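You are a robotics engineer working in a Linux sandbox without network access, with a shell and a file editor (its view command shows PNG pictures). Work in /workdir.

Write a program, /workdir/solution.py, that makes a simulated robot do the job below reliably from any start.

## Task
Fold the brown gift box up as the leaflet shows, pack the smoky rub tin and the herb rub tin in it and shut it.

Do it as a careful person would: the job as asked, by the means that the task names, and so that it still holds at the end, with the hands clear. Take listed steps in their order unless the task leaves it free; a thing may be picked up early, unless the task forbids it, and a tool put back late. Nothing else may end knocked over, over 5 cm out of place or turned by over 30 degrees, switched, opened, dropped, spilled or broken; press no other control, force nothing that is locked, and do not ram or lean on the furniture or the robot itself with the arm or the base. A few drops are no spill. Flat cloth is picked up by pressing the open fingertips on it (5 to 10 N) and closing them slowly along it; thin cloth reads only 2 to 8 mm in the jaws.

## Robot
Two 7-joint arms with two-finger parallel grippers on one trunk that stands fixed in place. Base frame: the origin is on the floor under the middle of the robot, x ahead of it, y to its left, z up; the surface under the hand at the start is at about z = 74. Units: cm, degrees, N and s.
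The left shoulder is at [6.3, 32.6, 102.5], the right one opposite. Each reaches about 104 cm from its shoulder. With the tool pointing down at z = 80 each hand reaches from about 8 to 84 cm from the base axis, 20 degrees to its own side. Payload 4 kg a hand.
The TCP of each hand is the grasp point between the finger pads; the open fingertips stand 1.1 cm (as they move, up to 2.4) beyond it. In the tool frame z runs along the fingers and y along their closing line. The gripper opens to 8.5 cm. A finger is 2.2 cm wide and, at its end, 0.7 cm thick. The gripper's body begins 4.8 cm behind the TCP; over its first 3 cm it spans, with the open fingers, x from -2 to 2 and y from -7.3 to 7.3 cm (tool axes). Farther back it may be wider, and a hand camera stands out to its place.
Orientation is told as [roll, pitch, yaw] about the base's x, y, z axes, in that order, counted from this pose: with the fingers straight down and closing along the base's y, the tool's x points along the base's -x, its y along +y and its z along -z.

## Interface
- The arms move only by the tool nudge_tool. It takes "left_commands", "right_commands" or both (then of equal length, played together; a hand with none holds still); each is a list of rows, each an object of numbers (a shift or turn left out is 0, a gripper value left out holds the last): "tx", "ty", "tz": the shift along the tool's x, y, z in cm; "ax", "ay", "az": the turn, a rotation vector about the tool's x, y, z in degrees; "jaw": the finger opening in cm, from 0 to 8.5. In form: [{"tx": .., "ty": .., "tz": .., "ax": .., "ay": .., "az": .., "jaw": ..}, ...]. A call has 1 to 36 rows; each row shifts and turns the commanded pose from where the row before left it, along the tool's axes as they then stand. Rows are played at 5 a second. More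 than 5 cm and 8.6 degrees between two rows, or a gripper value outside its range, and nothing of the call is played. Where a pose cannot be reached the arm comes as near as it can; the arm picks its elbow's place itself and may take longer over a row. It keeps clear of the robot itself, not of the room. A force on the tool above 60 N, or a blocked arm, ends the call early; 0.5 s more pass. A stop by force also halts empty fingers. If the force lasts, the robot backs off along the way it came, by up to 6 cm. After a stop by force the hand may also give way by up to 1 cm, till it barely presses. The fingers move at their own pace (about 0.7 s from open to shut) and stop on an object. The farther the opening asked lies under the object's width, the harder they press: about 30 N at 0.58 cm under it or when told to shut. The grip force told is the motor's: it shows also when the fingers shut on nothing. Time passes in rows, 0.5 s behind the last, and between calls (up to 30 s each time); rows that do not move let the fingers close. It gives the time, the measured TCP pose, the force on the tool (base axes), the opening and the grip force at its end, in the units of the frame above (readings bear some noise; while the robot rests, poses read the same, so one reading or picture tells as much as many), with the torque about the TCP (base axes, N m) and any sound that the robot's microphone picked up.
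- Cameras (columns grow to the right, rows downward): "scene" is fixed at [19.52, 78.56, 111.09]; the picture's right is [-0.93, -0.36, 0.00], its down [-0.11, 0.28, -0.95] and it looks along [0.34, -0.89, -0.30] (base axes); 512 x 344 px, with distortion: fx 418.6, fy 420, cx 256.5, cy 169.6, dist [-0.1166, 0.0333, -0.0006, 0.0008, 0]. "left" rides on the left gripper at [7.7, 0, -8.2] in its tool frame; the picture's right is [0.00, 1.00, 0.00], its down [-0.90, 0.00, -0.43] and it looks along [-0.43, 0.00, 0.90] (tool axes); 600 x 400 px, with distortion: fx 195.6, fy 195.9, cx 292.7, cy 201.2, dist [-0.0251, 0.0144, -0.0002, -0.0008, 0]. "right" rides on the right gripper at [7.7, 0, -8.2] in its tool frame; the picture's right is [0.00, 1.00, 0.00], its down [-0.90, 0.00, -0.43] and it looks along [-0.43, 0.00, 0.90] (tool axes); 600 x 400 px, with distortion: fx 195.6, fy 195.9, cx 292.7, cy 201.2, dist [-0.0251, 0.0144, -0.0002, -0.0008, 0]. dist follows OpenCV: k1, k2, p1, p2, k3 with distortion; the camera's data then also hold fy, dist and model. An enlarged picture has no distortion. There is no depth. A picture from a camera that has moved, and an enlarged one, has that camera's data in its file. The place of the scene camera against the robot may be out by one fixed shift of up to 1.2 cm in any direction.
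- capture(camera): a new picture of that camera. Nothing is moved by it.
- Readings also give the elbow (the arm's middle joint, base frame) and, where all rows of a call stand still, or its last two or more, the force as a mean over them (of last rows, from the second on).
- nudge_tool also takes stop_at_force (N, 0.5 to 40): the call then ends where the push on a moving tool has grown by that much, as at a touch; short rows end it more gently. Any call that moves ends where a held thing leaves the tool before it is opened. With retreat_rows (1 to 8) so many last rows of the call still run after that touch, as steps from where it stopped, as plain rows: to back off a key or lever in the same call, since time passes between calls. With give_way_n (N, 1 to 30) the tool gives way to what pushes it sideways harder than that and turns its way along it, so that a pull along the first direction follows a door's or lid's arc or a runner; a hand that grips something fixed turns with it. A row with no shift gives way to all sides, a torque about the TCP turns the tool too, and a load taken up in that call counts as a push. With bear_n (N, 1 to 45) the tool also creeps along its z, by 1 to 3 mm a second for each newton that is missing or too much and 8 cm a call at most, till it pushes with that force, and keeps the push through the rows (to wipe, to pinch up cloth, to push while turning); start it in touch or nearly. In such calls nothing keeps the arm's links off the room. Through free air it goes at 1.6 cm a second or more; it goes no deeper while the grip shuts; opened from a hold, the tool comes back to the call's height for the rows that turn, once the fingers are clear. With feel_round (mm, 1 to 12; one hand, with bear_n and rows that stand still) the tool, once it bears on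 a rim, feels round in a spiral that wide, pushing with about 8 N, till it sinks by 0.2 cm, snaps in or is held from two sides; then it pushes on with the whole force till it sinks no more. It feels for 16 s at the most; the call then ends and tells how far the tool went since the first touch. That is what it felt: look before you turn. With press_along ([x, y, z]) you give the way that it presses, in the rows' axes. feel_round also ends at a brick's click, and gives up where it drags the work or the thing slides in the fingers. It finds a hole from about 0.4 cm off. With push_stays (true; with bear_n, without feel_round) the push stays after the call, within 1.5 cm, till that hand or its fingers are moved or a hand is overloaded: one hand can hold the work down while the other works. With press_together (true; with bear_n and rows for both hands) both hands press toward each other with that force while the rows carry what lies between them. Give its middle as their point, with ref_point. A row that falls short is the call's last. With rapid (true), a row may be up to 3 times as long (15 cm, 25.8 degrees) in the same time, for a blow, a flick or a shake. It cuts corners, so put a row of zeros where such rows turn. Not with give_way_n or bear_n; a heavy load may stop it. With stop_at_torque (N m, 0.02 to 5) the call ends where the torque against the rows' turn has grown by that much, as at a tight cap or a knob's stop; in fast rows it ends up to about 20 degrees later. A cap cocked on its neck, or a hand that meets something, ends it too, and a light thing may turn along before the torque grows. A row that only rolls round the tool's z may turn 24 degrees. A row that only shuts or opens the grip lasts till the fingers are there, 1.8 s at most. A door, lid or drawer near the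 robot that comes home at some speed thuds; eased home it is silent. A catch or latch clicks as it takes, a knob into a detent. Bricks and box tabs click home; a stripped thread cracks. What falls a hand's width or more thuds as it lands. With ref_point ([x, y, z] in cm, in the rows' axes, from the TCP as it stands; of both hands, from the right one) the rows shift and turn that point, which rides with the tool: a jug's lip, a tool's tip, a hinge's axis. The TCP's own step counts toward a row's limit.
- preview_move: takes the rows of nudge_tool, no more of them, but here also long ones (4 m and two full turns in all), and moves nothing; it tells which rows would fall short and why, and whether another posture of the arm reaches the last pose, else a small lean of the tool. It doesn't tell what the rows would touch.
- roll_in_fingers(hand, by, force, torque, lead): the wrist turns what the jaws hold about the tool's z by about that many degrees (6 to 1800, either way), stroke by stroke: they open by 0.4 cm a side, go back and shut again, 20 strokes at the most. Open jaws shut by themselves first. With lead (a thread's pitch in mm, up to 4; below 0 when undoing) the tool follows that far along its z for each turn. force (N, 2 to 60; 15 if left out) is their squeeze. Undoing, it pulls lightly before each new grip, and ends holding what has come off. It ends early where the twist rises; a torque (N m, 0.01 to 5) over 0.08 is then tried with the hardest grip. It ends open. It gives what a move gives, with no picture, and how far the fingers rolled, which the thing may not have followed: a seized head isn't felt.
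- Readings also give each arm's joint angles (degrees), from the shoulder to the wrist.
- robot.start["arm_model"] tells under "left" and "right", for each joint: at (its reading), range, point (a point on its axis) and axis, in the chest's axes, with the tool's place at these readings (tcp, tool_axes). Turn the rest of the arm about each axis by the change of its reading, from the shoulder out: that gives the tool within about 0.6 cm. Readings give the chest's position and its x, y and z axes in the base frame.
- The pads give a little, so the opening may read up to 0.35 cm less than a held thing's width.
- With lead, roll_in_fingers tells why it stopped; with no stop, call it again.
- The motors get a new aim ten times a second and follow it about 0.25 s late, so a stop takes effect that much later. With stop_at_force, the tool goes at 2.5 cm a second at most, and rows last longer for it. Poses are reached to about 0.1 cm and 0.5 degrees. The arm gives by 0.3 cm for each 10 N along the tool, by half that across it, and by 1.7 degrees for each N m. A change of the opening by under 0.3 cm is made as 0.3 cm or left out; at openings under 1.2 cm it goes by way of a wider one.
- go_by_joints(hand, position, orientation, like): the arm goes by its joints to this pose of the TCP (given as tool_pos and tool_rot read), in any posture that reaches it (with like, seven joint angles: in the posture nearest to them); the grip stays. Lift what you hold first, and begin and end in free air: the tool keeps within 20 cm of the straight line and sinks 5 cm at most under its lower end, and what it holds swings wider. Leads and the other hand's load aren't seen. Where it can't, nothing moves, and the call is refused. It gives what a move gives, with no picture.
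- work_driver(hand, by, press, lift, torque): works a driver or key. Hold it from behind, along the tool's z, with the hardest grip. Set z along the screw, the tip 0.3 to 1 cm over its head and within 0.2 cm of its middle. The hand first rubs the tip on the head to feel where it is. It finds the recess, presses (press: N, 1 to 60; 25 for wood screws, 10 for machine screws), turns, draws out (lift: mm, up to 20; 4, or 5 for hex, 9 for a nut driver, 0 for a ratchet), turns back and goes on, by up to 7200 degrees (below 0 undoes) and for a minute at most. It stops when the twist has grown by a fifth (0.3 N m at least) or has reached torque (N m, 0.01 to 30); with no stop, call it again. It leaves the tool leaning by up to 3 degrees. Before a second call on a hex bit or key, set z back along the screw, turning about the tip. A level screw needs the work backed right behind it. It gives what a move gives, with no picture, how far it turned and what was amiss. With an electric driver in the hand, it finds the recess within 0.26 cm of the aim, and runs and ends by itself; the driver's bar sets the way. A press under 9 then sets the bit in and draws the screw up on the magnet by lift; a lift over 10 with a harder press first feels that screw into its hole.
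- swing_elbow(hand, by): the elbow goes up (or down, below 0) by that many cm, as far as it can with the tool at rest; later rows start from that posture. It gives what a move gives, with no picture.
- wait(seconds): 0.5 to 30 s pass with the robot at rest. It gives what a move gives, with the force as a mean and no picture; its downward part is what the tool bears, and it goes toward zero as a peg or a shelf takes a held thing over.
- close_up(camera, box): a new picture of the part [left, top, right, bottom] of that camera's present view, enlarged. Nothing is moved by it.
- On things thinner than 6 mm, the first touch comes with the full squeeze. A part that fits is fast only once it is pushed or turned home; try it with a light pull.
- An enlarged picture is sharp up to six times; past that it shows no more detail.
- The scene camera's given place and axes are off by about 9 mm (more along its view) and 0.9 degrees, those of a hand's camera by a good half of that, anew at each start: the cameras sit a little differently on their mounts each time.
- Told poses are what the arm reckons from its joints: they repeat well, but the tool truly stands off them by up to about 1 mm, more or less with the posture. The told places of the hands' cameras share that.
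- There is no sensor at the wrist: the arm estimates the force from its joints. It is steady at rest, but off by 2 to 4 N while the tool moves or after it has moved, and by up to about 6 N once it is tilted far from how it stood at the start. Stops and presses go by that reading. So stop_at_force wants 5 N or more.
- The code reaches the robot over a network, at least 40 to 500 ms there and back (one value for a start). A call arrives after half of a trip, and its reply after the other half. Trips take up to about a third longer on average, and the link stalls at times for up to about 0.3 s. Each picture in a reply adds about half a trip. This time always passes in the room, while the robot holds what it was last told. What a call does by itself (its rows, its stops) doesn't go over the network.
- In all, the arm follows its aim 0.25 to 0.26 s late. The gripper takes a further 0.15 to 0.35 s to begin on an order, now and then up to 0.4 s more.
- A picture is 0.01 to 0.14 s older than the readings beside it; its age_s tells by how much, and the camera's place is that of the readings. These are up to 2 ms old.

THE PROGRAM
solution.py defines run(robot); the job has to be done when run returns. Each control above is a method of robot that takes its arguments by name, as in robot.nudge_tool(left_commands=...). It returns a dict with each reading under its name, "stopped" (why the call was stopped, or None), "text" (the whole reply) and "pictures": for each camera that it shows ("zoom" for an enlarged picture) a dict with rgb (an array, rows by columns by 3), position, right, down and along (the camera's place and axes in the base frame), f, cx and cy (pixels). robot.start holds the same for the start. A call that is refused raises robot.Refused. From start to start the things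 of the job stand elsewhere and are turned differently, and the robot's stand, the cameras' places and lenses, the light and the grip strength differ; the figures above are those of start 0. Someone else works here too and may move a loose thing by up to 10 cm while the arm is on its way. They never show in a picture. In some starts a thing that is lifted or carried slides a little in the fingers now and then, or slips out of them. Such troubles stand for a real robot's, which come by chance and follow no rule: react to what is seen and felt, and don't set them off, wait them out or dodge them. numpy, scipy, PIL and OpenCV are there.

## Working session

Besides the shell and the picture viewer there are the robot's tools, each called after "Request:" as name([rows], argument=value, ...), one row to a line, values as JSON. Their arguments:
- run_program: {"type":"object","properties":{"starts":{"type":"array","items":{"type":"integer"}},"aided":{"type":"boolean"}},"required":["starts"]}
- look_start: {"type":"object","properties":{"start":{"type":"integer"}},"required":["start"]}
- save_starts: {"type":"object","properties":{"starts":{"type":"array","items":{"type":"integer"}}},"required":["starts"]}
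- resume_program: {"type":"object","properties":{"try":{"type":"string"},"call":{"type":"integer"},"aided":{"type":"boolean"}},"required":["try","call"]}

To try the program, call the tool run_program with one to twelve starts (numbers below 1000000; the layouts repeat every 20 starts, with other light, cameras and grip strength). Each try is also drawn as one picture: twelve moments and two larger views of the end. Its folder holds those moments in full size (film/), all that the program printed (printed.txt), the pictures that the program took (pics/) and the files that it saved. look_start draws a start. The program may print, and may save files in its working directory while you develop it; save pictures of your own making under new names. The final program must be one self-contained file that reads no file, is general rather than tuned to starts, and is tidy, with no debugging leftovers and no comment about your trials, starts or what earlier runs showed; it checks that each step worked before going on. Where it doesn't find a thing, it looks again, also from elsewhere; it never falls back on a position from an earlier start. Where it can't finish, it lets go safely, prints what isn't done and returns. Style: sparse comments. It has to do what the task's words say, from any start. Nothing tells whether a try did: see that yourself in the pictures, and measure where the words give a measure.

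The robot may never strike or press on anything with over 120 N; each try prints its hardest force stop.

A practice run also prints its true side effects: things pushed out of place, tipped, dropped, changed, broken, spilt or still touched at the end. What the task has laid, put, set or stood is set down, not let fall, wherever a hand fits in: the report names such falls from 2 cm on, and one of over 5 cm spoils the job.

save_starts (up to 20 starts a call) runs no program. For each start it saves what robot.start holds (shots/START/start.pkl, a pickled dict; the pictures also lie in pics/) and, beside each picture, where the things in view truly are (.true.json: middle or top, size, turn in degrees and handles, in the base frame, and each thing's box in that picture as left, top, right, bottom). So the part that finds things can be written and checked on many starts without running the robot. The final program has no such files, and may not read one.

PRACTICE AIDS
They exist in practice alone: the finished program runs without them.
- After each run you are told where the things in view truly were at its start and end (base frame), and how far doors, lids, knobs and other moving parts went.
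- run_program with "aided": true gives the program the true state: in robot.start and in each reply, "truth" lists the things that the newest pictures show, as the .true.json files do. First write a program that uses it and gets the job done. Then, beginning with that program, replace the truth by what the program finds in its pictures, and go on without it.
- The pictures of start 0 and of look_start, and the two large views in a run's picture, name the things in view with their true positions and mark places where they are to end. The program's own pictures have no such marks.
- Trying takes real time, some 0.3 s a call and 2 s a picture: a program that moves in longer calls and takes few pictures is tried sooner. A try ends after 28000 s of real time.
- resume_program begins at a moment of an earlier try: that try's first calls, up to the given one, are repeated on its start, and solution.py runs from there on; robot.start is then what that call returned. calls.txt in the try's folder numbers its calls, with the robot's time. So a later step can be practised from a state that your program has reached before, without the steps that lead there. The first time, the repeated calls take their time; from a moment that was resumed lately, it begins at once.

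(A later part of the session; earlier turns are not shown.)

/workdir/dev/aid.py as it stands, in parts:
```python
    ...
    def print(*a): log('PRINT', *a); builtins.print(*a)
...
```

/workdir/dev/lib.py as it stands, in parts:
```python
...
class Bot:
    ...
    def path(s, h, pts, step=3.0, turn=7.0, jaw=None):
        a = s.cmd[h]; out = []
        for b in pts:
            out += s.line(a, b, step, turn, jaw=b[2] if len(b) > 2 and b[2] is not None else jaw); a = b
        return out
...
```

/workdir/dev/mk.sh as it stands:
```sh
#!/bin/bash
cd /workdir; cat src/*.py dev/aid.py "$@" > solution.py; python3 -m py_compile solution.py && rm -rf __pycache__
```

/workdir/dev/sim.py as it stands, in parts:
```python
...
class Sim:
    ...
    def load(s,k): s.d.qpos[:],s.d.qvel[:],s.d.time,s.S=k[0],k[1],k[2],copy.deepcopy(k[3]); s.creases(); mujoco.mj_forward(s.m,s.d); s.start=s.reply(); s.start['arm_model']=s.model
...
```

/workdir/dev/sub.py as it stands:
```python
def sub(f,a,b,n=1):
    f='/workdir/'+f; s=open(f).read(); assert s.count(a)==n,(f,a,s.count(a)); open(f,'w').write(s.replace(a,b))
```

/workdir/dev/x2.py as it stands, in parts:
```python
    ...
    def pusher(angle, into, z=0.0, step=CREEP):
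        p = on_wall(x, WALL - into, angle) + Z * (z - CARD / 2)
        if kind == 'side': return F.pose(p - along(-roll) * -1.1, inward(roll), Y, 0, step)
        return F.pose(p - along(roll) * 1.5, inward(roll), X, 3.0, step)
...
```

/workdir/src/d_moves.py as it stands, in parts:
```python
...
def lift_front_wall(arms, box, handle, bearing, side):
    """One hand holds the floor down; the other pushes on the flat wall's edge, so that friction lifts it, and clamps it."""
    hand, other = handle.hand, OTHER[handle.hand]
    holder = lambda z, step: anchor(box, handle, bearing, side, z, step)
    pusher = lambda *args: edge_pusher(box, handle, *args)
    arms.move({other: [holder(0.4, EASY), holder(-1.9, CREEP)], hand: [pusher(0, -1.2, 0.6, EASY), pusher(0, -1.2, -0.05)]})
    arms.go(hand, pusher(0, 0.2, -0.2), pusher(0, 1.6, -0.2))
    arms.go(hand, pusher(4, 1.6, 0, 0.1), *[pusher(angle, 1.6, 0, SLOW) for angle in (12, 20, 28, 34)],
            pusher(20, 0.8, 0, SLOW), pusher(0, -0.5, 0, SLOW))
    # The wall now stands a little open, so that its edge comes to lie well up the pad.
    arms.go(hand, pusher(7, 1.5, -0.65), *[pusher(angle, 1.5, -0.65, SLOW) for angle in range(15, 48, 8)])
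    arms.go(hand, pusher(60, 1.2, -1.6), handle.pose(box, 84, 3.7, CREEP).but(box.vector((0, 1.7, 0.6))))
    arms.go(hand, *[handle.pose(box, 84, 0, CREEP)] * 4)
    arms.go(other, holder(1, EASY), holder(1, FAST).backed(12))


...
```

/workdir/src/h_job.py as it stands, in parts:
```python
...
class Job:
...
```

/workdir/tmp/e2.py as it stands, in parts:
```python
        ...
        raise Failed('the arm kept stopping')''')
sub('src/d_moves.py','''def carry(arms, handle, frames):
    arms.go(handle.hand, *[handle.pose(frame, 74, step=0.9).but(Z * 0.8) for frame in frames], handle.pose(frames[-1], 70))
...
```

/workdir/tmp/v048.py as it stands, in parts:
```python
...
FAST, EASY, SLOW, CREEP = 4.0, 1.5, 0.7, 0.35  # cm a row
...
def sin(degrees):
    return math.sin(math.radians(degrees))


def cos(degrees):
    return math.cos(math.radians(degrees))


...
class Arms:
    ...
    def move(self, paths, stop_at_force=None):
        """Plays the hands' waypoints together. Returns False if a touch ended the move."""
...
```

```bash
cd /workdir && export OMP_NUM_THREADS=1 && cat > tmp/q9.py <<'EOF'
import json,glob,numpy as np
for s in range(20):
    fs=glob.glob(f'shots/{s}/pics/*.true.json')
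    for f in fs:
        j=json.load(open(f)); L=j if isinstance(j,list) else j.get('things',j)
        b=[t for t in L if t['name']=='brown gift box']
        if b:
            b=b[0]; c=np.array(b['centre'][:2]); y=np.radians(b['yaw']); R=np.array([[np.cos(y),-np.sin(y)],[np.sin(y),np.cos(y)]])
            print(s,c,b['yaw'],[np.round(c+R@np.array([x,-10.65]),1) for x in(-2.5,2.5)]); break
EOF
python3 tmp/q9.py
```

```text
0 [44.9 11. ] -150.0 [array([41.7, 21.5]), array([37.4, 19. ])]
1 [50.9  0.1] -139.0 [array([45.8,  9.8]), array([42. ,  6.5])]
2 [44.8 -7. ] -148.0 [array([41.3,  3.4]), array([37. ,  0.7])]
3 [ 51.8 -11.8] -30.0 [array([ 44.3, -19.8]), array([ 48.6, -22.3])]
4 [45.7 -3.9] -39.0 [array([ 37.1, -10.6]), array([ 40.9, -13.7])]
5 [35.3  3.8] -72.0 [array([24.4,  2.9]), array([25.9, -1.9])]
6 [42.4  0.7] -156.0 [array([40.4, 11.4]), array([35.8,  9.4])]
7 [ 39.3 -10.9] -114.0 [array([30.6, -4.3]), array([28.6, -8.9])]
8 [38.4  4.8] -27.0 [array([31.3, -3.6]), array([35.8, -5.8])]
9 [43.1 -1.8] 179.0 [array([45.8,  8.8]), array([40.8,  8.9])]
10 [ 43.7 -10.2] -110.0 [array([34.5, -4.2]), array([32.8, -8.9])]
11 [41.8 -0.5] -92.0 [array([31.2,  2.4]), array([31.1, -2.6])]
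12 [49.8  5.1] -15.0 [array([44.6, -4.5]), array([49.5, -5.8])]
13 [37.8  0.3] -161.0 [array([36.7, 11.2]), array([32. ,  9.6])]
14 [34.9 15.3] -124.0 [array([27.5, 23.3]), array([24.7, 19.2])]
15 [56.6 11.6] -126.0 [array([49.5, 19.9]), array([46.5, 15.8])]
16 [50.5 -6.4] 146.0 [array([58.5,  1. ]), array([54.4,  3.8])]
17 [43.9  5. ] -88.0 [array([33.2,  7.1]), array([33.3,  2.1])]
18 [51.1 -3.8] -89.0 [array([40.4, -1.5]), array([40.5, -6.5])]
19 [ 40.8 -17.5] -56.0 [array([ 30.6, -21.4]), array([ 33.4, -25.5])]
```

```bash
cd /workdir && export OMP_NUM_THREADS=1 && python3 - <<'EOF'
import sys; sys.path.insert(0,'dev')
from sub import sub
sub('src/d_moves.py','''    arms.move({other: [holder(0.4, EASY), holder(-1.9, CREEP)], hand: [pusher(0, -1.2, 0.6, EASY), pusher(0, -1.2, -0.05)]})
''','''    # The finger comes right down only at the card, for the table may end just before it.
    arms.move({other: [holder(0.4, EASY), holder(-1.9, CREEP)],
               hand: [pusher(0, -1.2, 0.6, EASY), pusher(0, -1.2, 0.2), pusher(0, -0.35, 0.2), pusher(0, -0.35, -0.05)]})
''')
EOF
cat > tmp/x_lift.py <<'EOF'
def _stop(self, goal): raise SystemError('enough')
Job.carry_to = _stop
EOF
sh dev/mk.sh tmp/x_lift.py
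```

```text
(no output)
```

Request:
run_program(starts=[11,31,51,5,7,14], aided=true)

```text
start 11: the program ran to its end; ended at 90 s after 41 calls; force stops 0; side effects: gift front is still touched; picture: runs/051_start11/film.png
truly, at the start (base frame, cm): brown gift box middle [41.8, -0.5, 74.1], turned -92.0 degrees; smoky rub tin middle [57.6, 23.5, 75.2], turned -143.0 degrees; brown gift box inside top [42.2, -0.5, 74.3], turned -92.0 degrees; herb rub tin middle [62.5, -29.0, 75.2], turned 69.0 degrees; brown gift box left back ear middle [49.9, 9.5, 74.1], turned to 0.0 degrees (shut 90.0, open 0.0); brown gift box left inner wall middle [42.4, 16.7, 74.1], turned to -0.0 degrees (shut 90.0, open 0.0); brown gift box left lid wing middle [57.8, 8.2, 74.1], turned to 0.0 degrees (shut 90.0, open 0.0); brown gift box left wall top middle [42.3, 13.7, 74.1], turned to -0.0 degrees (shut 90.0, open 0.0); brown gift box left outer wall middle [42.2, 10.6, 74.1], turned to -0.0 degrees (shut 90.0, open 0.0); brown gift box right inner wall middle [41.3, -17.6, 74.1], turned to -0.0 degrees (shut 90.0, open 0.0); brown gift box right wall top middle [41.4, -14.6, 74.1], turned to -0.0 degrees (shut 90.0, open 0.0); brown gift box right back ear middle [49.3, -10.9, 74.1], turned to 0.0 degrees (shut 90.0, open 0.0); brown gift box right outer wall middle [41.5, -11.6, 74.1], turned to -0.0 degrees (shut 90.0, open 0.0); brown gift box right lid wing middle [57.2, -10.2, 74.1], turned to 0.0 degrees (shut 90.0, open 0.0); brown gift box back wall middle [49.7, -0.7, 74.1], turned to -0.0 degrees (shut 90.0, open 0.0); brown gift box lid middle [57.5, -1.0, 74.1], turned to -0.0 degrees (shut 90.0, open 0.0)
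truly, at the end (base frame, cm): brown gift box middle [42.1, -0.2, 74.1], turned -92.0 degrees; smoky rub tin middle [59.1, 25.2, 75.2], turned -143.0 degrees; brown gift box inside top [42.5, -0.2, 74.3], turned -92.0 degrees; herb rub tin middle [62.5, -29.0, 75.2], turned 69.0 degrees; brown gift box front wall middle [36.6, 0.0, 76.8], turned to 83.5 degrees (shut 90.0, open 0.0); brown gift box left front ear middle [37.0, 10.2, 76.7], turned to 0.1 degrees (shut 90.0, open 0.0); brown gift box left outer wall middle [42.4, 10.9, 74.2], turned to 0.3 degrees (shut 90.0, open 0.0); brown gift box right front ear middle [36.3, -10.3, 76.7], turned to 0.3 degrees (shut 90.0, open 0.0); brown gift box left wall top middle [42.5, 14.0, 74.2], turned to -0.0 degrees (shut 90.0, open 0.0); brown gift box back wall middle [50.0, -0.5, 74.2], turned to 0.1 degrees (shut 90.0, open 0.0); brown gift box right outer wall middle [41.7, -11.3, 74.2], turned to 0.5 degrees (shut 90.0, open 0.0); brown gift box left back ear middle [50.2, 9.8, 74.2], turned to 0.2 degrees (shut 90.0, open 0.0); brown gift box left inner wall middle [42.6, 17.0, 74.2], turned to -0.0 degrees (shut 90.0, open 0.0); brown gift box right wall top middle [41.6, -14.4, 74.2], turned to -0.0 degrees (shut 90.0, open 0.0); brown gift box right back ear middle [49.5, -10.7, 74.2], turned to 0.5 degrees (shut 90.0, open 0.0); brown gift box right inner wall middle [41.5, -17.4, 74.2], turned to -0.0 degrees (shut 90.0, open 0.0)
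truly, parts that move: brown gift box left back ear turns from 90 (shut) to 0 (open) degrees: 0 at the start, 0 to 0.2 on the way, 0.2 at the end; brown gift box left inner wall turns from 90 (shut) to 0 (open) degrees: -0 at the start, -0 to -0 on the way, -0 at the end; brown gift box left lid wing turns from 90 (shut) to 0 (open) degrees: 0 at the start, 0 to 0 on the way, 0 at the end; brown gift box left wall top turns from 90 (shut) to 0 (open) degrees: -0 at the start, -0 to -0 on the way, -0 at the end; brown gift box left outer wall turns from 90 (shut) to 0 (open) degrees: -0 at the start, -0 to 0.4 on the way, 0.3 at the end; brown gift box right inner wall turns from 90 (shut) to 0 (open) degrees: -0 at the start, -0 to -0 on the way, -0 at the end; brown gift box right wall top turns from 90 (shut) to 0 (open) degrees: -0 at the start, -0 to -0 on the way, -0 at the end; brown gift box right back ear turns from 90 (shut) to 0 (open) degrees: 0 at the start, 0 to 0.5 on the way, 0.5 at the end

start 31: the program ran to its end; ended at 98 s after 52 calls; force stops 0; side effects: gift front is still touched; picture: runs/051_start31/film.png
truly, at the start (base frame, cm): brown gift box middle [41.8, -0.5, 74.1], turned -92.0 degrees; smoky rub tin middle [57.6, 23.5, 75.2], turned -143.0 degrees; brown gift box inside top [42.2, -0.5, 74.3], turned -92.0 degrees; herb rub tin middle [62.4, -29.0, 75.2], turned 69.0 degrees; brown gift box left inner wall middle [42.4, 16.7, 74.1], turned to -0.0 degrees (shut 90.0, open 0.0); brown gift box left wall top middle [42.3, 13.7, 74.1], turned to -0.0 degrees (shut 90.0, open 0.0); brown gift box left back ear middle [49.9, 9.5, 74.1], turned to 0.0 degrees (shut 90.0, open 0.0); brown gift box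 left outer wall middle [42.2, 10.6, 74.1], turned to -0.0 degrees (shut 90.0, open 0.0); brown gift box left lid wing middle [57.8, 8.2, 74.1], turned to 0.0 degrees (shut 90.0, open 0.0); brown gift box right back ear middle [49.3, -11.0, 74.1], turned to 0.0 degrees (shut 90.0, open 0.0); brown gift box right inner wall middle [41.3, -17.7, 74.1], turned to -0.0 degrees (shut 90.0, open 0.0); brown gift box right lid wing middle [57.2, -10.2, 74.1], turned to 0.0 degrees (shut 90.0, open 0.0); brown gift box right wall top middle [41.4, -14.7, 74.1], turned to -0.0 degrees (shut 90.0, open 0.0); brown gift box left front ear middle [34.4, 10.0, 74.1], turned to -0.0 degrees (shut 90.0, open 0.0); brown gift box right outer wall middle [41.5, -11.6, 74.1], turned to -0.0 degrees (shut 90.0, open 0.0); brown gift box back wall middle [49.7, -0.7, 74.1], turned to -0.0 degrees (shut 90.0, open 0.0)
truly, at the end (base frame, cm): brown gift box middle [42.1, -0.2, 74.2], turned -92.0 degrees; smoky rub tin middle [59.1, 24.9, 75.2], turned -143.0 degrees; brown gift box inside top [42.5, -0.2, 74.3], turned -92.0 degrees; herb rub tin middle [62.4, -29.0, 75.2], turned 69.0 degrees; brown gift box front wall middle [36.6, 0.0, 76.8], turned to 83.4 degrees (shut 90.0, open 0.0); brown gift box left front ear middle [37.0, 10.2, 76.7], turned to 0.1 degrees (shut 90.0, open 0.0); brown gift box left outer wall middle [42.4, 10.9, 74.2], turned to 0.7 degrees (shut 90.0, open 0.0); brown gift box right front ear middle [36.3, -10.2, 76.7], turned to 0.0 degrees (shut 90.0, open 0.0); brown gift box left wall top middle [42.5, 14.0, 74.2], turned to -0.0 degrees (shut 90.0, open 0.0); brown gift box back wall middle [50.0, -0.5, 74.2], turned to 0.1 degrees (shut 90.0,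 open 0.0); brown gift box right outer wall middle [41.7, -11.3, 74.2], turned to 0.0 degrees (shut 90.0, open 0.0); brown gift box left back ear middle [50.2, 9.8, 74.2], turned to 0.0 degrees (shut 90.0, open 0.0); brown gift box left inner wall middle [42.6, 17.0, 74.2], turned to -0.0 degrees (shut 90.0, open 0.0); brown gift box right wall top middle [41.6, -14.4, 74.2], turned to -0.0 degrees (shut 90.0, open 0.0); brown gift box right back ear middle [49.5, -10.7, 74.2], turned to 0.1 degrees (shut 90.0, open 0.0); brown gift box right inner wall middle [41.5, -17.4, 74.2], turned to -0.0 degrees (shut 90.0, open 0.0)
truly, parts that move: brown gift box left inner wall turns from 90 (shut) to 0 (open) degrees: -0 at the start, -0 to -0 on the way, -0 at the end; brown gift box left wall top turns from 90 (shut) to 0 (open) degrees: -0 at the start, -0 to -0 on the way, -0 at the end; brown gift box left back ear turns from 90 (shut) to 0 (open) degrees: 0 at the start, 0 to 0 on the way, 0 at the end; brown gift box left outer wall turns from 90 (shut) to 0 (open) degrees: -0 at the start, -0 to 0.8 on the way, 0.7 at the end; brown gift box left lid wing turns from 90 (shut) to 0 (open) degrees: 0 at the start, 0 to 0 on the way, 0 at the end; brown gift box right back ear turns from 90 (shut) to 0 (open) degrees: 0 at the start, 0 to 0.1 on the way, 0.1 at the end; brown gift box right inner wall turns from 90 (shut) to 0 (open) degrees: -0 at the start, -0 to -0 on the way, -0 at the end; brown gift box right lid wing turns from 90 (shut) to 0 (open) degrees: 0 at the start, 0 to 0 on the way, -0 at the end

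start 51: the program ran to its end; ended at 91 s after 42 calls; force stops 0; side effects: gift front is still touched; picture: runs/051_start51/film.png
truly, at the start (base frame, cm): brown gift box middle [41.8, -0.5, 74.1], turned -92.0 degrees; smoky rub tin middle [57.6, 23.5, 75.2], turned -143.0 degrees; brown gift box inside top [42.2, -0.5, 74.3], turned -92.0 degrees; herb rub tin middle [62.5, -29.0, 75.2], turned 69.0 degrees; brown gift box left inner wall middle [42.4, 16.7, 74.1], turned to -0.0 degrees (shut 90.0, open 0.0); brown gift box left back ear middle [49.9, 9.5, 74.1], turned to 0.0 degrees (shut 90.0, open 0.0); brown gift box left wall top middle [42.3, 13.7, 74.1], turned to -0.0 degrees (shut 90.0, open 0.0); brown gift box left outer wall middle [42.2, 10.6, 74.1], turned to -0.0 degrees (shut 90.0, open 0.0); brown gift box left lid wing middle [57.8, 8.2, 74.1], turned to 0.0 degrees (shut 90.0, open 0.0); brown gift box left front ear middle [34.4, 10.0, 74.1], turned to -0.0 degrees (shut 90.0, open 0.0); brown gift box back wall middle [49.7, -0.7, 74.1], turned to -0.0 degrees (shut 90.0, open 0.0); brown gift box lid middle [57.5, -1.0, 74.1], turned to -0.0 degrees (shut 90.0, open 0.0); brown gift box right inner wall middle [41.3, -17.6, 74.1], turned to -0.0 degrees (shut 90.0, open 0.0); brown gift box right wall top middle [41.4, -14.6, 74.1], turned to -0.0 degrees (shut 90.0, open 0.0); brown gift box right outer wall middle [41.5, -11.6, 74.1], turned to -0.0 degrees (shut 90.0, open 0.0); brown gift box tuck flap middle [64.8, -1.2, 74.1], turned to -0.0 degrees (shut 90.0, open 0.0)
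truly, at the end (base frame, cm): brown gift box middle [41.9, -0.2, 74.1], turned -92.0 degrees; smoky rub tin middle [59.0, 24.9, 75.2], turned -143.0 degrees; brown gift box inside top [42.3, -0.2, 74.3], turned -92.0 degrees; herb rub tin middle [62.5, -29.0, 75.2], turned 69.0 degrees; brown gift box front wall middle [36.5, -0.1, 76.8], turned to 83.6 degrees (shut 90.0, open 0.0); brown gift box left front ear middle [36.8, 10.1, 76.7], turned to 0.0 degrees (shut 90.0, open 0.0); brown gift box left outer wall middle [42.2, 10.9, 74.2], turned to 0.6 degrees (shut 90.0, open 0.0); brown gift box right front ear middle [36.2, -10.3, 76.7], turned to 0.0 degrees (shut 90.0, open 0.0); brown gift box left wall top middle [42.3, 13.9, 74.2], turned to -0.0 degrees (shut 90.0, open 0.0); brown gift box back wall middle [49.8, -0.5, 74.2], turned to 0.1 degrees (shut 90.0, open 0.0); brown gift box right outer wall middle [41.6, -11.3, 74.2], turned to 0.0 degrees (shut 90.0, open 0.0); brown gift box left back ear middle [50.0, 9.8, 74.2], turned to 0.0 degrees (shut 90.0, open 0.0); brown gift box left inner wall middle [42.4, 16.9, 74.2], turned to -0.0 degrees (shut 90.0, open 0.0); brown gift box right wall top middle [41.5, -14.4, 74.2], turned to 0.0 degrees (shut 90.0, open 0.0); brown gift box right back ear middle [49.4, -10.7, 74.2], turned to 0.1 degrees (shut 90.0, open 0.0); brown gift box right inner wall middle [41.4, -17.4, 74.2], turned to -0.0 degrees (shut 90.0, open 0.0)
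truly, parts that move: brown gift box left inner wall turns from 90 (shut) to 0 (open) degrees: -0 at the start, -0 to -0 on the way, -0 at the end; brown gift box left back ear turns from 90 (shut) to 0 (open) degrees: 0 at the start, 0 to 0 on the way, 0 at the end; brown gift box left wall top turns from 90 (shut) to 0 (open) degrees: -0 at the start, -0 to -0 on the way, -0 at the end; brown gift box left outer wall turns from 90 (shut) to 0 (open) degrees: -0 at the start, -0 to 0.7 on the way, 0.6 at the end; brown gift box left lid wing turns from 90 (shut) to 0 (open) degrees: 0 at the start, 0 to 0 on the way, 0 at the end; brown gift box left front ear turns from 90 (shut) to 0 (open) degrees: -0 at the start, -0 to -0 on the way, 0 at the end; brown gift box back wall turns from 90 (shut) to 0 (open) degrees: -0 at the start, -0 to 0.2 on the way, 0.1 at the end; brown gift box lid turns from 90 (shut) to 0 (open) degrees: -0 at the start, -0.1 to -0 on the way, 0 at the end

start 5: the program ran to its end; ended at 99 s after 42 calls; force stops 0; side effects: gift front is still touched; picture: runs/051_start5/film.png
truly, at the start (base frame, cm): brown gift box middle [35.3, 3.8, 74.1], turned -72.0 degrees; smoky rub tin middle [34.3, 26.9, 75.2], turned 145.0 degrees; brown gift box inside top [35.7, 3.9, 74.3], turned -72.0 degrees; herb rub tin middle [34.3, -27.8, 75.2], turned 106.0 degrees; brown gift box right inner wall middle [40.5, -12.6, 74.1], turned to -0.0 degrees (shut 90.0, open 0.0); brown gift box left lid wing middle [47.5, 17.3, 74.1], turned to 0.0 degrees (shut 90.0, open 0.0); brown gift box right wall top middle [39.6, -9.7, 74.1], turned to -0.0 degrees (shut 90.0, open 0.0); brown gift box left back ear middle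 [39.6, 15.9, 74.1], turned to 0.0 degrees (shut 90.0, open 0.0); brown gift box right back ear middle [45.8, -3.6, 74.1], turned to 0.0 degrees (shut 90.0, open 0.0); brown gift box right outer wall middle [38.6, -6.8, 74.1], turned to -0.0 degrees (shut 90.0, open 0.0); brown gift box lid middle [50.2, 8.5, 74.1], turned to -0.0 degrees (shut 90.0, open 0.0); brown gift box tuck flap middle [57.2, 10.7, 74.1], turned to -0.0 degrees (shut 90.0, open 0.0); brown gift box right lid wing middle [53.0, -0.2, 74.1], turned to 0.0 degrees (shut 90.0, open 0.0); brown gift box back wall middle [42.8, 6.2, 74.1], turned to -0.0 degrees (shut 90.0, open 0.0); brown gift box left wall top middle [31.0, 17.3, 74.1], turned to -0.0 degrees (shut 90.0, open 0.0); brown gift box left outer wall middle [31.9, 14.4, 74.1], turned to -0.0 degrees (shut 90.0, open 0.0)
truly, at the end (base frame, cm): brown gift box middle [35.5, 3.7, 74.2], turned -72.0 degrees; smoky rub tin middle [59.0, 27.0, 75.2], turned 145.0 degrees; brown gift box inside top [35.9, 3.8, 74.3], turned -72.0 degrees; herb rub tin middle [34.3, -27.8, 75.2], turned 106.0 degrees; brown gift box front wall middle [30.3, 2.0, 76.9], turned to 83.7 degrees (shut 90.0, open 0.0); brown gift box right front ear middle [33.5, -7.7, 76.7], turned to 0.0 degrees (shut 90.0, open 0.0); brown gift box right outer wall middle [38.9, -6.9, 74.2], turned to 0.0 degrees (shut 90.0, open 0.0); brown gift box left front ear middle [27.3, 11.8, 76.7], turned to 0.0 degrees (shut 90.0, open 0.0); brown gift box right wall top middle [39.8, -9.8, 74.2], turned to -0.0 degrees (shut 90.0, open 0.0); brown gift box back wall middle [43.1, 6.1, 74.2], turned to 0.0 degrees (shut 90.0, open 0.0); brown gift box left outer wall middle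 [32.2, 14.3, 74.2], turned to 0.0 degrees (shut 90.0, open 0.0); brown gift box right back ear middle [46.0, -3.7, 74.2], turned to 0.0 degrees (shut 90.0, open 0.0); brown gift box right inner wall middle [40.7, -12.7, 74.2], turned to -0.0 degrees (shut 90.0, open 0.0); brown gift box left back ear middle [39.8, 15.8, 74.2], turned to 0.1 degrees (shut 90.0, open 0.0); brown gift box left inner wall middle [30.3, 20.1, 74.2], turned to -0.0 degrees (shut 90.0, open 0.0); brown gift box lid middle [50.4, 8.4, 74.2], turned to 0.0 degrees (shut 90.0, open 0.0)
truly, parts that move: brown gift box right inner wall turns from 90 (shut) to 0 (open) degrees: -0 at the start, -0 to -0 on the way, -0 at the end; brown gift box left lid wing turns from 90 (shut) to 0 (open) degrees: 0 at the start, 0 to 0 on the way, 0 at the end; brown gift box right wall top turns from 90 (shut) to 0 (open) degrees: -0 at the start, -0 to -0 on the way, -0 at the end; brown gift box left back ear turns from 90 (shut) to 0 (open) degrees: 0 at the start, 0 to 0.1 on the way, 0.1 at the end; brown gift box right back ear turns from 90 (shut) to 0 (open) degrees: 0 at the start, 0 to 0 on the way, 0 at the end; brown gift box right outer wall turns from 90 (shut) to 0 (open) degrees: -0 at the start, -0 to -0 on the way, 0 at the end; brown gift box lid turns from 90 (shut) to 0 (open) degrees: -0 at the start, -0 to -0 on the way, 0 at the end; brown gift box tuck flap turns from 90 (shut) to 0 (open) degrees: -0 at the start, -0 to -0 on the way, -0 at the end

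start 7: the program ran to its end; ended at 127 s after 62 calls; force stops 0; side effects: gift front is still touched; picture: runs/051_start7/film.png
truly, at the start (base frame, cm): brown gift box middle [39.3, -10.9, 74.1], turned -114.0 degrees; smoky rub tin middle [55.3, 18.8, 75.2], turned -178.0 degrees; brown gift box inside top [39.7, -11.1, 74.3], turned -114.0 degrees; herb rub tin middle [40.3, -34.8, 75.2], turned 73.0 degrees; brown gift box left front ear middle [36.3, 1.6, 74.1], turned to -0.0 degrees (shut 90.0, open 0.0); brown gift box left outer wall middle [43.8, -0.8, 74.1], turned to -0.0 degrees (shut 90.0, open 0.0); brown gift box left wall top middle [45.0, 2.1, 74.1], turned to -0.0 degrees (shut 90.0, open 0.0); brown gift box left inner wall middle [46.3, 4.8, 74.1], turned to -0.0 degrees (shut 90.0, open 0.0); brown gift box front wall middle [32.1, -7.7, 74.1], turned to 0.0 degrees (shut 90.0, open 0.0); brown gift box left back ear middle [50.5, -4.7, 74.1], turned to 0.0 degrees (shut 90.0, open 0.0); brown gift box back wall middle [46.5, -14.1, 74.1], turned to -0.0 degrees (shut 90.0, open 0.0); brown gift box right lid wing middle [49.9, -25.7, 74.1], turned to 0.0 degrees (shut 90.0, open 0.0); brown gift box right front ear middle [28.1, -17.1, 74.1], turned to -0.0 degrees (shut 90.0, open 0.0); brown gift box left lid wing middle [57.4, -8.9, 74.1], turned to 0.0 degrees (shut 90.0, open 0.0); brown gift box right back ear middle [42.2, -23.4, 74.1], turned to 0.0 degrees (shut 90.0, open 0.0); brown gift box right outer wall middle [34.8, -21.1, 74.1], turned to -0.0 degrees (shut 90.0, open 0.0)
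truly, at the end (base frame, cm): brown gift box middle [39.5, -10.8, 74.2], turned -114.0 degrees; smoky rub tin middle [33.0, 18.9, 75.2], turned -178.0 degrees; brown gift box inside top [39.8, -11.0, 74.3], turned -114.0 degrees; herb rub tin middle [37.3, -43.1, 75.2], turned 73.0 degrees; brown gift box front wall middle [34.5, -8.6, 76.9], turned to 83.4 degrees (shut 90.0, open 0.0); brown gift box left front ear middle [38.7, 0.8, 76.7], turned to 0.0 degrees (shut 90.0, open 0.0); brown gift box left outer wall middle [44.0, -0.7, 74.2], turned to 0.0 degrees (shut 90.0, open 0.0); brown gift box right front ear middle [30.3, -17.9, 76.7], turned to 0.0 degrees (shut 90.0, open 0.0); brown gift box left wall top middle [45.3, 2.1, 74.2], turned to -0.0 degrees (shut 90.0, open 0.0); brown gift box back wall middle [46.7, -14.1, 74.2], turned to 0.0 degrees (shut 90.0, open 0.0); brown gift box right outer wall middle [34.9, -20.9, 74.2], turned to 0.0 degrees (shut 90.0, open 0.0); brown gift box left back ear middle [50.8, -4.7, 74.2], turned to 0.0 degrees (shut 90.0, open 0.0); brown gift box left inner wall middle [46.5, 4.9, 74.2], turned to -0.0 degrees (shut 90.0, open 0.0); brown gift box right wall top middle [33.7, -23.7, 74.2], turned to -0.0 degrees (shut 90.0, open 0.0); brown gift box right back ear middle [42.4, -23.3, 74.2], turned to 0.0 degrees (shut 90.0, open 0.0); brown gift box right inner wall middle [32.4, -26.5, 74.2], turned to -0.0 degrees (shut 90.0, open 0.0)
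truly, parts that move: brown gift box left front ear turns from 90 (shut) to 0 (open) degrees: -0 at the start, -0 to -0 on the way, 0 at the end; brown gift box left outer wall turns from 90 (shut) to 0 (open) degrees: -0 at the start, -0 to -0 on the way, 0 at the end; brown gift box left wall top turns from 90 (shut) to 0 (open) degrees: -0 at the start, -0 to -0 on the way, -0 at the end; brown gift box left inner wall turns from 90 (shut) to 0 (open) degrees: -0 at the start, -0 to -0 on the way, -0 at the end; brown gift box front wall turns from 90 (shut) to 0 (open) degrees: 0 at the start, 0 to 83.4 on the way, 83.4 at the end; brown gift box left back ear turns from 90 (shut) to 0 (open) degrees: 0 at the start, 0 to 0 on the way, 0 at the end; brown gift box back wall turns from 90 (shut) to 0 (open) degrees: -0 at the start, -0 to 0.1 on the way, 0 at the end; brown gift box right lid wing turns from 90 (shut) to 0 (open) degrees: 0 at the start, 0 to 0 on the way, -0 at the end

start 14: the program ran to its end; ended at 145 s after 68 calls; force stops 0; side effects: gift front is still touched; picture: runs/051_start14/film.png
truly, at the start (base frame, cm): brown gift box middle [34.9, 15.3, 74.1], turned -124.0 degrees; smoky rub tin middle [27.2, 30.3, 75.2], turned 44.0 degrees; brown gift box inside top [35.2, 15.1, 74.3], turned -124.0 degrees; herb rub tin middle [38.5, -12.1, 75.2], turned 157.0 degrees; brown gift box right back ear middle [35.6, 2.5, 74.1], turned to 0.0 degrees (shut 90.0, open 0.0); brown gift box right lid wing middle [42.8, -1.1, 74.1], turned to 0.0 degrees (shut 90.0, open 0.0); brown gift box right outer wall middle [28.7, 6.1, 74.1], turned to -0.0 degrees (shut 90.0, open 0.0); brown gift box right wall top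 middle [27.0, 3.5, 74.1], turned to -0.0 degrees (shut 90.0, open 0.0); brown gift box right inner wall middle [25.3, 1.0, 74.1], turned to -0.0 degrees (shut 90.0, open 0.0); brown gift box back wall middle [41.4, 10.9, 74.1], turned to -0.0 degrees (shut 90.0, open 0.0); brown gift box lid middle [47.9, 6.6, 74.1], turned to -0.0 degrees (shut 90.0, open 0.0); brown gift box tuck flap middle [54.0, 2.5, 74.1], turned to -0.0 degrees (shut 90.0, open 0.0); brown gift box right front ear middle [22.7, 11.1, 74.1], turned to -0.0 degrees (shut 90.0, open 0.0); brown gift box left inner wall middle [44.5, 29.6, 74.1], turned to -0.0 degrees (shut 90.0, open 0.0); brown gift box left lid wing middle [53.0, 14.2, 74.1], turned to 0.0 degrees (shut 90.0, open 0.0); brown gift box left back ear middle [47.0, 19.5, 74.1], turned to 0.0 degrees (shut 90.0, open 0.0)
truly, at the end (base frame, cm): brown gift box middle [34.9, 15.2, 74.1], turned -124.0 degrees; smoky rub tin middle [58.9, 29.6, 75.2], turned 44.0 degrees; brown gift box inside top [35.2, 15.0, 74.3], turned -124.0 degrees; herb rub tin middle [33.1, -18.0, 75.2], turned 158.0 degrees; brown gift box front wall middle [30.4, 18.3, 76.9], turned to 84.0 degrees (shut 90.0, open 0.0); brown gift box right front ear middle [24.7, 9.8, 76.7], turned to 0.1 degrees (shut 90.0, open 0.0); brown gift box right outer wall middle [28.7, 6.0, 74.2], turned to 0.2 degrees (shut 90.0, open 0.0); brown gift box left front ear middle [36.1, 26.7, 76.7], turned to 0.0 degrees (shut 90.0, open 0.0); brown gift box right wall top middle [27.0, 3.5, 74.2], turned to -0.0 degrees (shut 90.0, open 0.0); brown gift box back wall middle [41.5, 10.8, 74.2], turned to 0.1 degrees (shut 90.0, open 0.0); brown gift box left outer wall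 middle [41.1, 24.4, 74.2], turned to 0.5 degrees (shut 90.0, open 0.0); brown gift box right back ear middle [35.6, 2.4, 74.2], turned to 0.3 degrees (shut 90.0, open 0.0); brown gift box right inner wall middle [25.3, 1.0, 74.2], turned to -0.0 degrees (shut 90.0, open 0.0); brown gift box left wall top middle [42.8, 27.0, 74.2], turned to -0.0 degrees (shut 90.0, open 0.0); brown gift box left back ear middle [47.1, 19.4, 74.2], turned to 0.1 degrees (shut 90.0, open 0.0); brown gift box left inner wall middle [44.5, 29.5, 74.2], turned to -0.0 degrees (shut 90.0, open 0.0)
truly, parts that move: brown gift box right back ear turns from 90 (shut) to 0 (open) degrees: 0 at the start, 0 to 0.3 on the way, 0.3 at the end; brown gift box right lid wing turns from 90 (shut) to 0 (open) degrees: 0 at the start, 0 to 0 on the way, 0 at the end; brown gift box right outer wall turns from 90 (shut) to 0 (open) degrees: -0 at the start, -0 to 0.2 on the way, 0.2 at the end; brown gift box right wall top turns from 90 (shut) to 0 (open) degrees: -0 at the start, -0 to -0 on the way, -0 at the end; brown gift box right inner wall turns from 90 (shut) to 0 (open) degrees: -0 at the start, -0 to -0 on the way, -0 at the end; brown gift box back wall turns from 90 (shut) to 0 (open) degrees: -0 at the start, -0 to 0.3 on the way, 0.1 at the end; brown gift box lid turns from 90 (shut) to 0 (open) degrees: -0 at the start, -0.1 to -0 on the way, -0.1 at the end; brown gift box tuck flap turns from 90 (shut) to 0 (open) degrees: -0 at the start, -0 to -0 on the way, -0 at the end
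```

```bash
cd /workdir; for d in runs/051_*; do echo $d; grep -E "liftfronwall[1-4] |PRINT|STOP" $d/log.txt | cut -c1-130; done; cp tmp/v048.py solution.py
```

```text
runs/051_start11
liftfronwall1 69s  L:w4.00 R:F-5,-5,31 w0.00 e1.6 
liftfronwall2 72s box(42.2,-0.4,-0.1) -92 t0 L:F-17,3,11 w4.28 e1.1 R:F0,-3,29 e1.6 
liftfronwall3 77s FW=6 box(42.5,-0.3,-0.1) -92 t0 L:F1,0,4 w4.03 R:e1.7 
liftfronwall4 81s FW=47 L:F-12,0,4 w4.21 e0.8 R:e1.7 
runs/051_start14
liftfronwall1 114s  L:F-2,4,32 w0.00 e1.5 R:w4.00 
liftfronwall2 116s box(35.2,15.1,-0.1) -123 t0 L:e1.5 R:F-9,8,2 w4.20 e1.0 
liftfronwall3 120s FW=7 L:e1.6 R:F2,-1,1 w4.04 
liftfronwall4 124s FW=51 L:e1.6 R:F-6,4,2 e0.6 
runs/051_start31
liftfronwall1 79s  L:w4.03 R:F-8,-8,29 w0.00 e1.6 
liftfronwall2 81s box(42.2,-0.4,-0.1) -92 t0 L:F-16,2,9 w4.32 e1.0 R:F0,-5,28 e1.6 
liftfronwall3 85s FW=6 L:F3,0,4 w4.07 R:e1.7 
liftfronwall4 89s FW=52 L:F-8,0,2 w4.18 R:e1.7 
runs/051_start5
liftfronwall1 78s  L:F-6,4,34 w0.00 e1.6 R:F0,0,4 w4.03 
liftfronwall2 80s  L:e1.6 R:F-20,-7,15 w4.32 e1.3 
liftfronwall3 85s FW=6 box(35.8,3.8,-0.1) -72 t0 L:F0,4,33 e1.7 R:F2,1,5 w4.03 
liftfronwall4 89s FW=55 L:e1.7 R:F-5,-2,3 
runs/051_start51
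liftfronwall1 71s  L:w4.00 R:F-6,-7,30 w0.00 e1.6 
liftfronwall2 73s box(42.2,-0.4,-0.1) -92 t0 L:F-13,2,8 w4.25 e1.0 R:F0,-4,27 e1.6 
liftfronwall3 78s FW=5 L:F1,0,1 w4.03 R:e1.6 
liftfronwall4 81s FW=49 L:F-12,3,6 w4.19 e0.6 R:e1.6 
runs/051_start7
liftfronwall1 106s  L:w4.08 R:F-5,-4,36 w0.00 e1.6 
liftfronwall2 108s  L:F-17,9,10 w4.32 e1.3 R:e1.6 
liftfronwall3 114s FW=8 box(39.6,-10.9,-0.1) -114 t0 L:F0,1,2 w4.08 R:e1.6 
liftfronwall4 118s FW=53 L:F-9,6,4 w4.24 e0.7 R:e1.6 
```

```bash
cd /workdir && sed -n '1,/^def find_tin/p' src/c_eyes.py; python3 - <<'EOF'
import json,glob
j=json.load(open(glob.glob('/workdir/shots/0/pics/*scene*.true.json')[0])); L=j if isinstance(j,list) else j.get('things',j)
print([t for t in L if 'tin' in t['name']])
EOF
```

```text
class View:
    """A picture without distortion. error is its camera's shift and turn on the mount, shared by that camera's pictures."""

    def __init__(self, picture, error, spheres):
        self.K = np.array([[picture['f'], 0, picture['cx']], [0, picture.get('fy', picture['f']), picture['cy']], [0, 0, 1]])
        self.size = picture['rgb'].shape[1::-1]
        maps = cv2.initUndistortRectifyMap(self.K, np.array(picture.get('dist', np.zeros(5)), float), None, self.K, self.size, cv2.CV_32FC1)
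        self.rgb = cv2.remap(picture['rgb'], *maps, cv2.INTER_CUBIC, borderMode=cv2.BORDER_REPLICATE)
        self.told_axes, self.told_place = np.array([picture[k] for k in ('right', 'down', 'along')]), np.array(picture['position'])
        self.error, self.spheres = error, spheres
        logs = np.log(cv2.GaussianBlur(self.rgb.astype(np.float32), (0, 0), 0.8) + 12)
        self.warmth, self.redness = logs[..., 0] - logs[..., 2], logs[..., 0] - logs[..., 1]
        self.lightness = logs.mean(2)
        gy, gx = np.gradient(np.dstack([self.lightness, 2 * self.warmth]), axis=(0, 1))
        self.tensor = np.dstack([(gx * gx).sum(2), (gy * gy).sum(2), (gx * gy).sum(2)])
        xx, yy, xy = self.tensor.transpose(2, 0, 1)
        self.grain = np.dstack([yy - xx, -2 * xy]) / (xx + yy + 0.05 ** 2)[..., None]

    @property
    def place(self):
        return self.told_place + self.error[:3] @ self.told_axes

    def project(self, points):
        lens = self.K @ cv2.Rodrigues(np.radians(self.error[3:]))[0] @ self.told_axes
        q = (points - self.place.astype(points.dtype)) @ lens.T.astype(points.dtype)
        return q[..., :2] / np.maximum(q[..., 2:], 1e-3)

    def sees(self, points):
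        """Which points are in the picture and not behind the robot."""
        pixels, (centres, radii) = self.project(points), self.spheres
        rays, to_centres = points - self.place, centres - self.place
        lengths = np.linalg.norm(rays, axis=1)[:, None]
        ahead = rays / lengths @ to_centres.T
        distances = np.linalg.norm(to_centres, axis=1)
        hidden = (distances ** 2 - ahead ** 2 < radii ** 2) & (ahead > 0) & (ahead < lengths) & (distances > radii + 0.5)
        return ((pixels > 4) & (pixels < np.subtract(self.size, 5))).all(1) & ~hidden.any(1)

    def heading(self, points, directions):
        pixels = self.project(points)
        step = self.project(points + directions * 0.1) - pixels
        return pixels, step / (np.linalg.norm(step, axis=-1, keepdims=True) + 1e-9)

    def agreement(self, points, directions, blur):
        """How well edges in the picture run along these lines, from -1 to 1. Rows of lines in, rows of numbers out."""
        pixels, heading = self.heading(points.astype(np.float32), directions.astype(np.float32))
        grain = sample(cv2.GaussianBlur(self.grain, (0, 0), blur) if blur else self.grain, pixels)
        u, v = heading[..., 0], heading[..., 1]
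        return grain[..., 0] * (u * u - v * v) + grain[..., 1] * 2 * u * v

    def nearest_edges(self, points, directions, reach):
        """Where the picture's edges cross the normals of these lines: pixels, normals and weights."""
        pixels, heading = self.heading(points, directions)
        normals, steps = heading[:, ::-1] * (1, -1), np.arange(-reach, reach + 0.1, 0.25)
        tensor = sample(self.tensor, pixels[:, None] + normals[:, None] * steps[:, None])
        u, v = normals.T[..., None]
        strength = np.sqrt(np.maximum(tensor[..., 0] * u * u + tensor[..., 1] * v * v + 2 * tensor[..., 2] * u * v, 0))
        strength = ndimage.gaussian_filter1d(strength, 2, axis=1)
        best = (strength * (1 - 0.5 * (steps / reach) ** 2)).argmax(1)
        peak = strength[np.arange(len(best)), best]
        return pixels + normals * steps[best, None], normals, np.clip(peak / 0.06 - 0.3, 0, 1)


def sample(image, pixels):
    return cv2.remap(image, np.ascontiguousarray(pixels, np.float32), None, cv2.INTER_LINEAR)


def placed(frames, points, shift=True):
    """The same points in each of these frames, given as rows of x, y and yaw."""
    c, s = np.cos(np.radians(frames[:, 2:])), np.sin(np.radians(frames[:, 2:]))
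    x, y, z = points.T
    return np.stack([c * x - s * y + frames[:, :1] * shift, s * x + c * y + frames[:, 1:2] * shift, z + TABLE * shift + 0 * c], -1)


def in_sight(view, card, box):
    points, directions, seen = card.edges(box.local(view.place))
    return points, directions, seen & view.sees(placed(np.array([box[:3]]), points)[0])


def scores(views, card, box, frames, blur, most=1000, anywhere=False):
    """How well the card matches the pictures in each of these frames, which lie about the box unless it may be anywhere."""
    total, count = np.zeros(len(frames)), 0
    for view in views:
        points, directions, seen = card.edges(Z * 99) if anywhere else in_sight(view, card, box)
        chosen = np.flatnonzero(seen)[::max(1, round(seen.sum() / most))]
        if len(chosen):
            pixels = blur * view.K[0, 0] / np.linalg.norm(view.place - box.point((0, 0, 0)))
            for i in range(0, len(frames), 8000):
                part = frames[i:i + 8000].astype(np.float32)
                total[i:i + 8000] += view.agreement(placed(part, points[chosen]), placed(part, directions[chosen], False), pixels).sum(1)
            count += len(chosen)
    return total / max(count, 60)


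def around(box, reach, step, swing, turn_step):
    shifts, turns = np.arange(-reach, reach + 0.01, step), np.arange(-swing, swing + 0.01, turn_step)
    return np.stack(np.meshgrid(shifts, shifts, turns), -1).reshape(-1, 3) + box[:3]


def best_frame(views, card, box, reach=1.5, swing=6):
    for frames, blur in (((reach, 0.5, swing, 2), 0.3), ((0.4, 0.2, 2, 1), 0.12)):
        frames = around(box, *frames)
        box = Frame(*frames[scores(views, card, box, frames, blur, 200).argmax()])
    return box


def search(views, card, box, reach, swing, anywhere=False):
    """The frame in which the card matches best, from a rough search and a closer one about each of its peaks."""
    frames = around(box, reach, 1.25, swing, 5)
    rough, found = scores(views, card, box, frames, 0.65, 100, anywhere), []
    for _ in range(8):
        peak = frames[rough.argmax()]
        rough[(np.linalg.norm(frames[:, :2] - peak[:2], axis=1) < 3) & (np.abs(wrap(frames[:, 2] - peak[2])) < 12)] = -1
        found.append(best_frame(views, card, Frame(*peak)))
    return max(found, key=lambda frame: match(views, card, frame))


def match(views, card, box):
    return float(scores(views, card, box, np.array([box[:3]]), 0.08)[0])


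def evidence(views, card, box):
    """Edges that show speak for a guess and missing ones against it. Each spot of a picture counts once."""
    frame, total = np.array([box[:3]]), 0.0
    for view in views:
        points, directions, seen = in_sight(view, card, box)
        points, directions = placed(frame, points[seen]), placed(frame, directions[seen], False)
        if seen.any():
            pixels = view.project(points[0])
            crowd = spatial.cKDTree(pixels).query_ball_point(pixels, 1.8, return_length=True)
            total += ((view.agreement(points, directions, 0.6)[0] - 0.25) / crowd).sum()
    return total


def scan(views, folds, box, name, low, high):
    """The angle at which a crease matches the pictures best. It takes some evidence to leave the one that is guessed."""
    angles = [folds[name], *np.arange(low, high + 1, 4)]
    return max(angles, key=lambda angle: evidence(views, Card({**folds, name: angle}), box) - min(abs(angle - folds[name]) / 8, 4))


def fit(views, box, folds, names=(), errors=(), reaches=(3, 2, 1.5)):
    """Fits the box's frame to the pictures' edges, and with it the named folds and the cameras' errors, in place."""
    for reach in reaches:
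        card, frame, pairs = Card(folds), np.array([box[:3]]), []
        for view in views:
            points, directions, seen = in_sight(view, card, box)
            if seen.any():
                found = view.nearest_edges(placed(frame, points[seen])[0], placed(frame, directions[seen], False)[0], reach)
                pairs.append((view, seen, (points - card.points)[seen], *found))
        start = np.concatenate([box[:3], [folds[name] for name in names], *errors])
        usual = np.r_[start[:3 + len(names)], np.zeros(6 * len(errors))]
        firmness = np.r_[1, 1, 0.5, [0.2] * len(names), [3] * 6 * len(errors)]

        def misses(values):
            folds.update(zip(names, values[3:]))
            for error, new in zip(errors, values[3 + len(names):].reshape(-1, 6)):
                error[:] = new
            points = (Card(folds) if names else card).points
            gaps = [((view.project(placed(values[None, :3], points[seen] + face)[0]) - pixels) * normals).sum(1) * weights
                    for view, seen, face, pixels, normals, weights in pairs]
            gaps = np.concatenate([*gaps, []])
            return np.r_[gaps / np.hypot(1, gaps / 1.5), (values - usual) * firmness]

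        values = optimize.least_squares(misses, start, max_nfev=10).x
        misses(values)
        box = Frame(*values[:3])
    return box


def close(a, b, distance, swing):
    return math.dist(a[:2], b[:2]) < distance and abs(wrap(a.yaw - b.yaw)) < swing


def locate(views, box, before, outcomes):
    """The box's frame and folds after a step that has left the folds as before or as in one of the outcomes, and how well they match."""
    found, aim = [], outcomes[0]
    names = [name for name in PANELS if name in aim or name in before and name in ('front wall', 'back wall', 'lid')]
    for reach in (0, 12):
        for outcome in [*outcomes, {}] if aim else [{}]:
            folds = {**dict.fromkeys(aim, 0), **before, **outcome}
            frame = search(views, Card(folds), box, reach, 40) if reach else best_frame(views, Card(folds), box)
            for name in names:
                ends = folds[name], aim.get(name, folds[name]), before.get(name, 0)
                folds[name] = scan(views, folds, frame, name, min(ends) - 12, max(ends) + 12)
            frame = fit(views, frame, folds, names)
            found.append((evidence(views, Card(folds), frame) + 3 * (outcome is aim), frame, folds))
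        _, frame, folds = max(found, key=lambda one: one[0])
        quality = match(views, Card(folds), frame)
        if quality > 0.42:
            break
    return frame, folds, quality


def grid(low, high, step, z):
    x, y = np.mgrid[low[0]:high[0]:step, low[1]:high[1]:step]
    return np.dstack([x, y, np.full_like(x, z)])


def from_above(view, points, *images):
    """What the view shows at a grid of points, and where it shows them."""
    pixels = view.project(points)
    seen = view.sees(points[::3, ::3].reshape(-1, 3)).reshape(points[::3, ::3].shape[:2])
    return seen.repeat(3, 0).repeat(3, 1)[:points.shape[0], :points.shape[1]], *[sample(image, pixels) for image in images]


def label_in(view, name, low, high, step, z):
    """The best likeness of a tin's lid, a coloured disc in a bare rim: its score and place."""
    points = grid(np.subtract(low, 3), np.add(high, 3), step, z)
    colour = view.redness - 0.33 if name == 'smoky' else np.minimum(-view.redness, view.warmth - view.redness)
    seen, colour = from_above(view, points, colour)
    x, y = np.mgrid[-round(3 / step):round(3 / step) + 1, -round(3 / step):round(3 / step) + 1] * step
    radius, sector = np.hypot(x, y), np.arctan2(y, x) // (math.pi / 3) % 6
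    mean = lambda image, mask: cv2.filter2D(image.astype(np.float32), -1, (mask / mask.sum()).astype(np.float32), borderType=cv2.BORDER_CONSTANT)
    disc, rim = (radius > 1.2) & (radius < 2.05), (radius > 2.15) & (radius < 2.55)
    steps = np.array([mean(colour, disc & (sector == i)) - mean(colour, rim & (sector == i)) for i in range(6)])
    score = (steps.min(0) + steps.mean(0)) / 2 * (mean(seen, radius < 2.6) > 0.9) * (mean(colour, radius < 2) > 0.03)
    best = np.unravel_index(score.argmax(), score.shape)
    return float(score[best]), points[best]


def find_tin(views, name, near=(50, -8), reach=(38, 62), floor=TABLE):
[{'name': 'smoky rub tin', 'centre': [43.3, 28.3, 75.2], 'size': [5.1, 5.1, 2.4], 'yaw': 111.0, 'tilt': 0, 'foot_top_z': [74.0, 76.4], 'box': [207, 267, 241, 298]}, {'name': 'herb rub tin', 'centre': [43.3, -27.6, 75.2], 'size': [5.1, 5.1, 2.4], 'yaw': -75.0, 'tilt': 0, 'foot_top_z': [74.0, 76.4], 'box': [302, 164, 321, 178]}]
```

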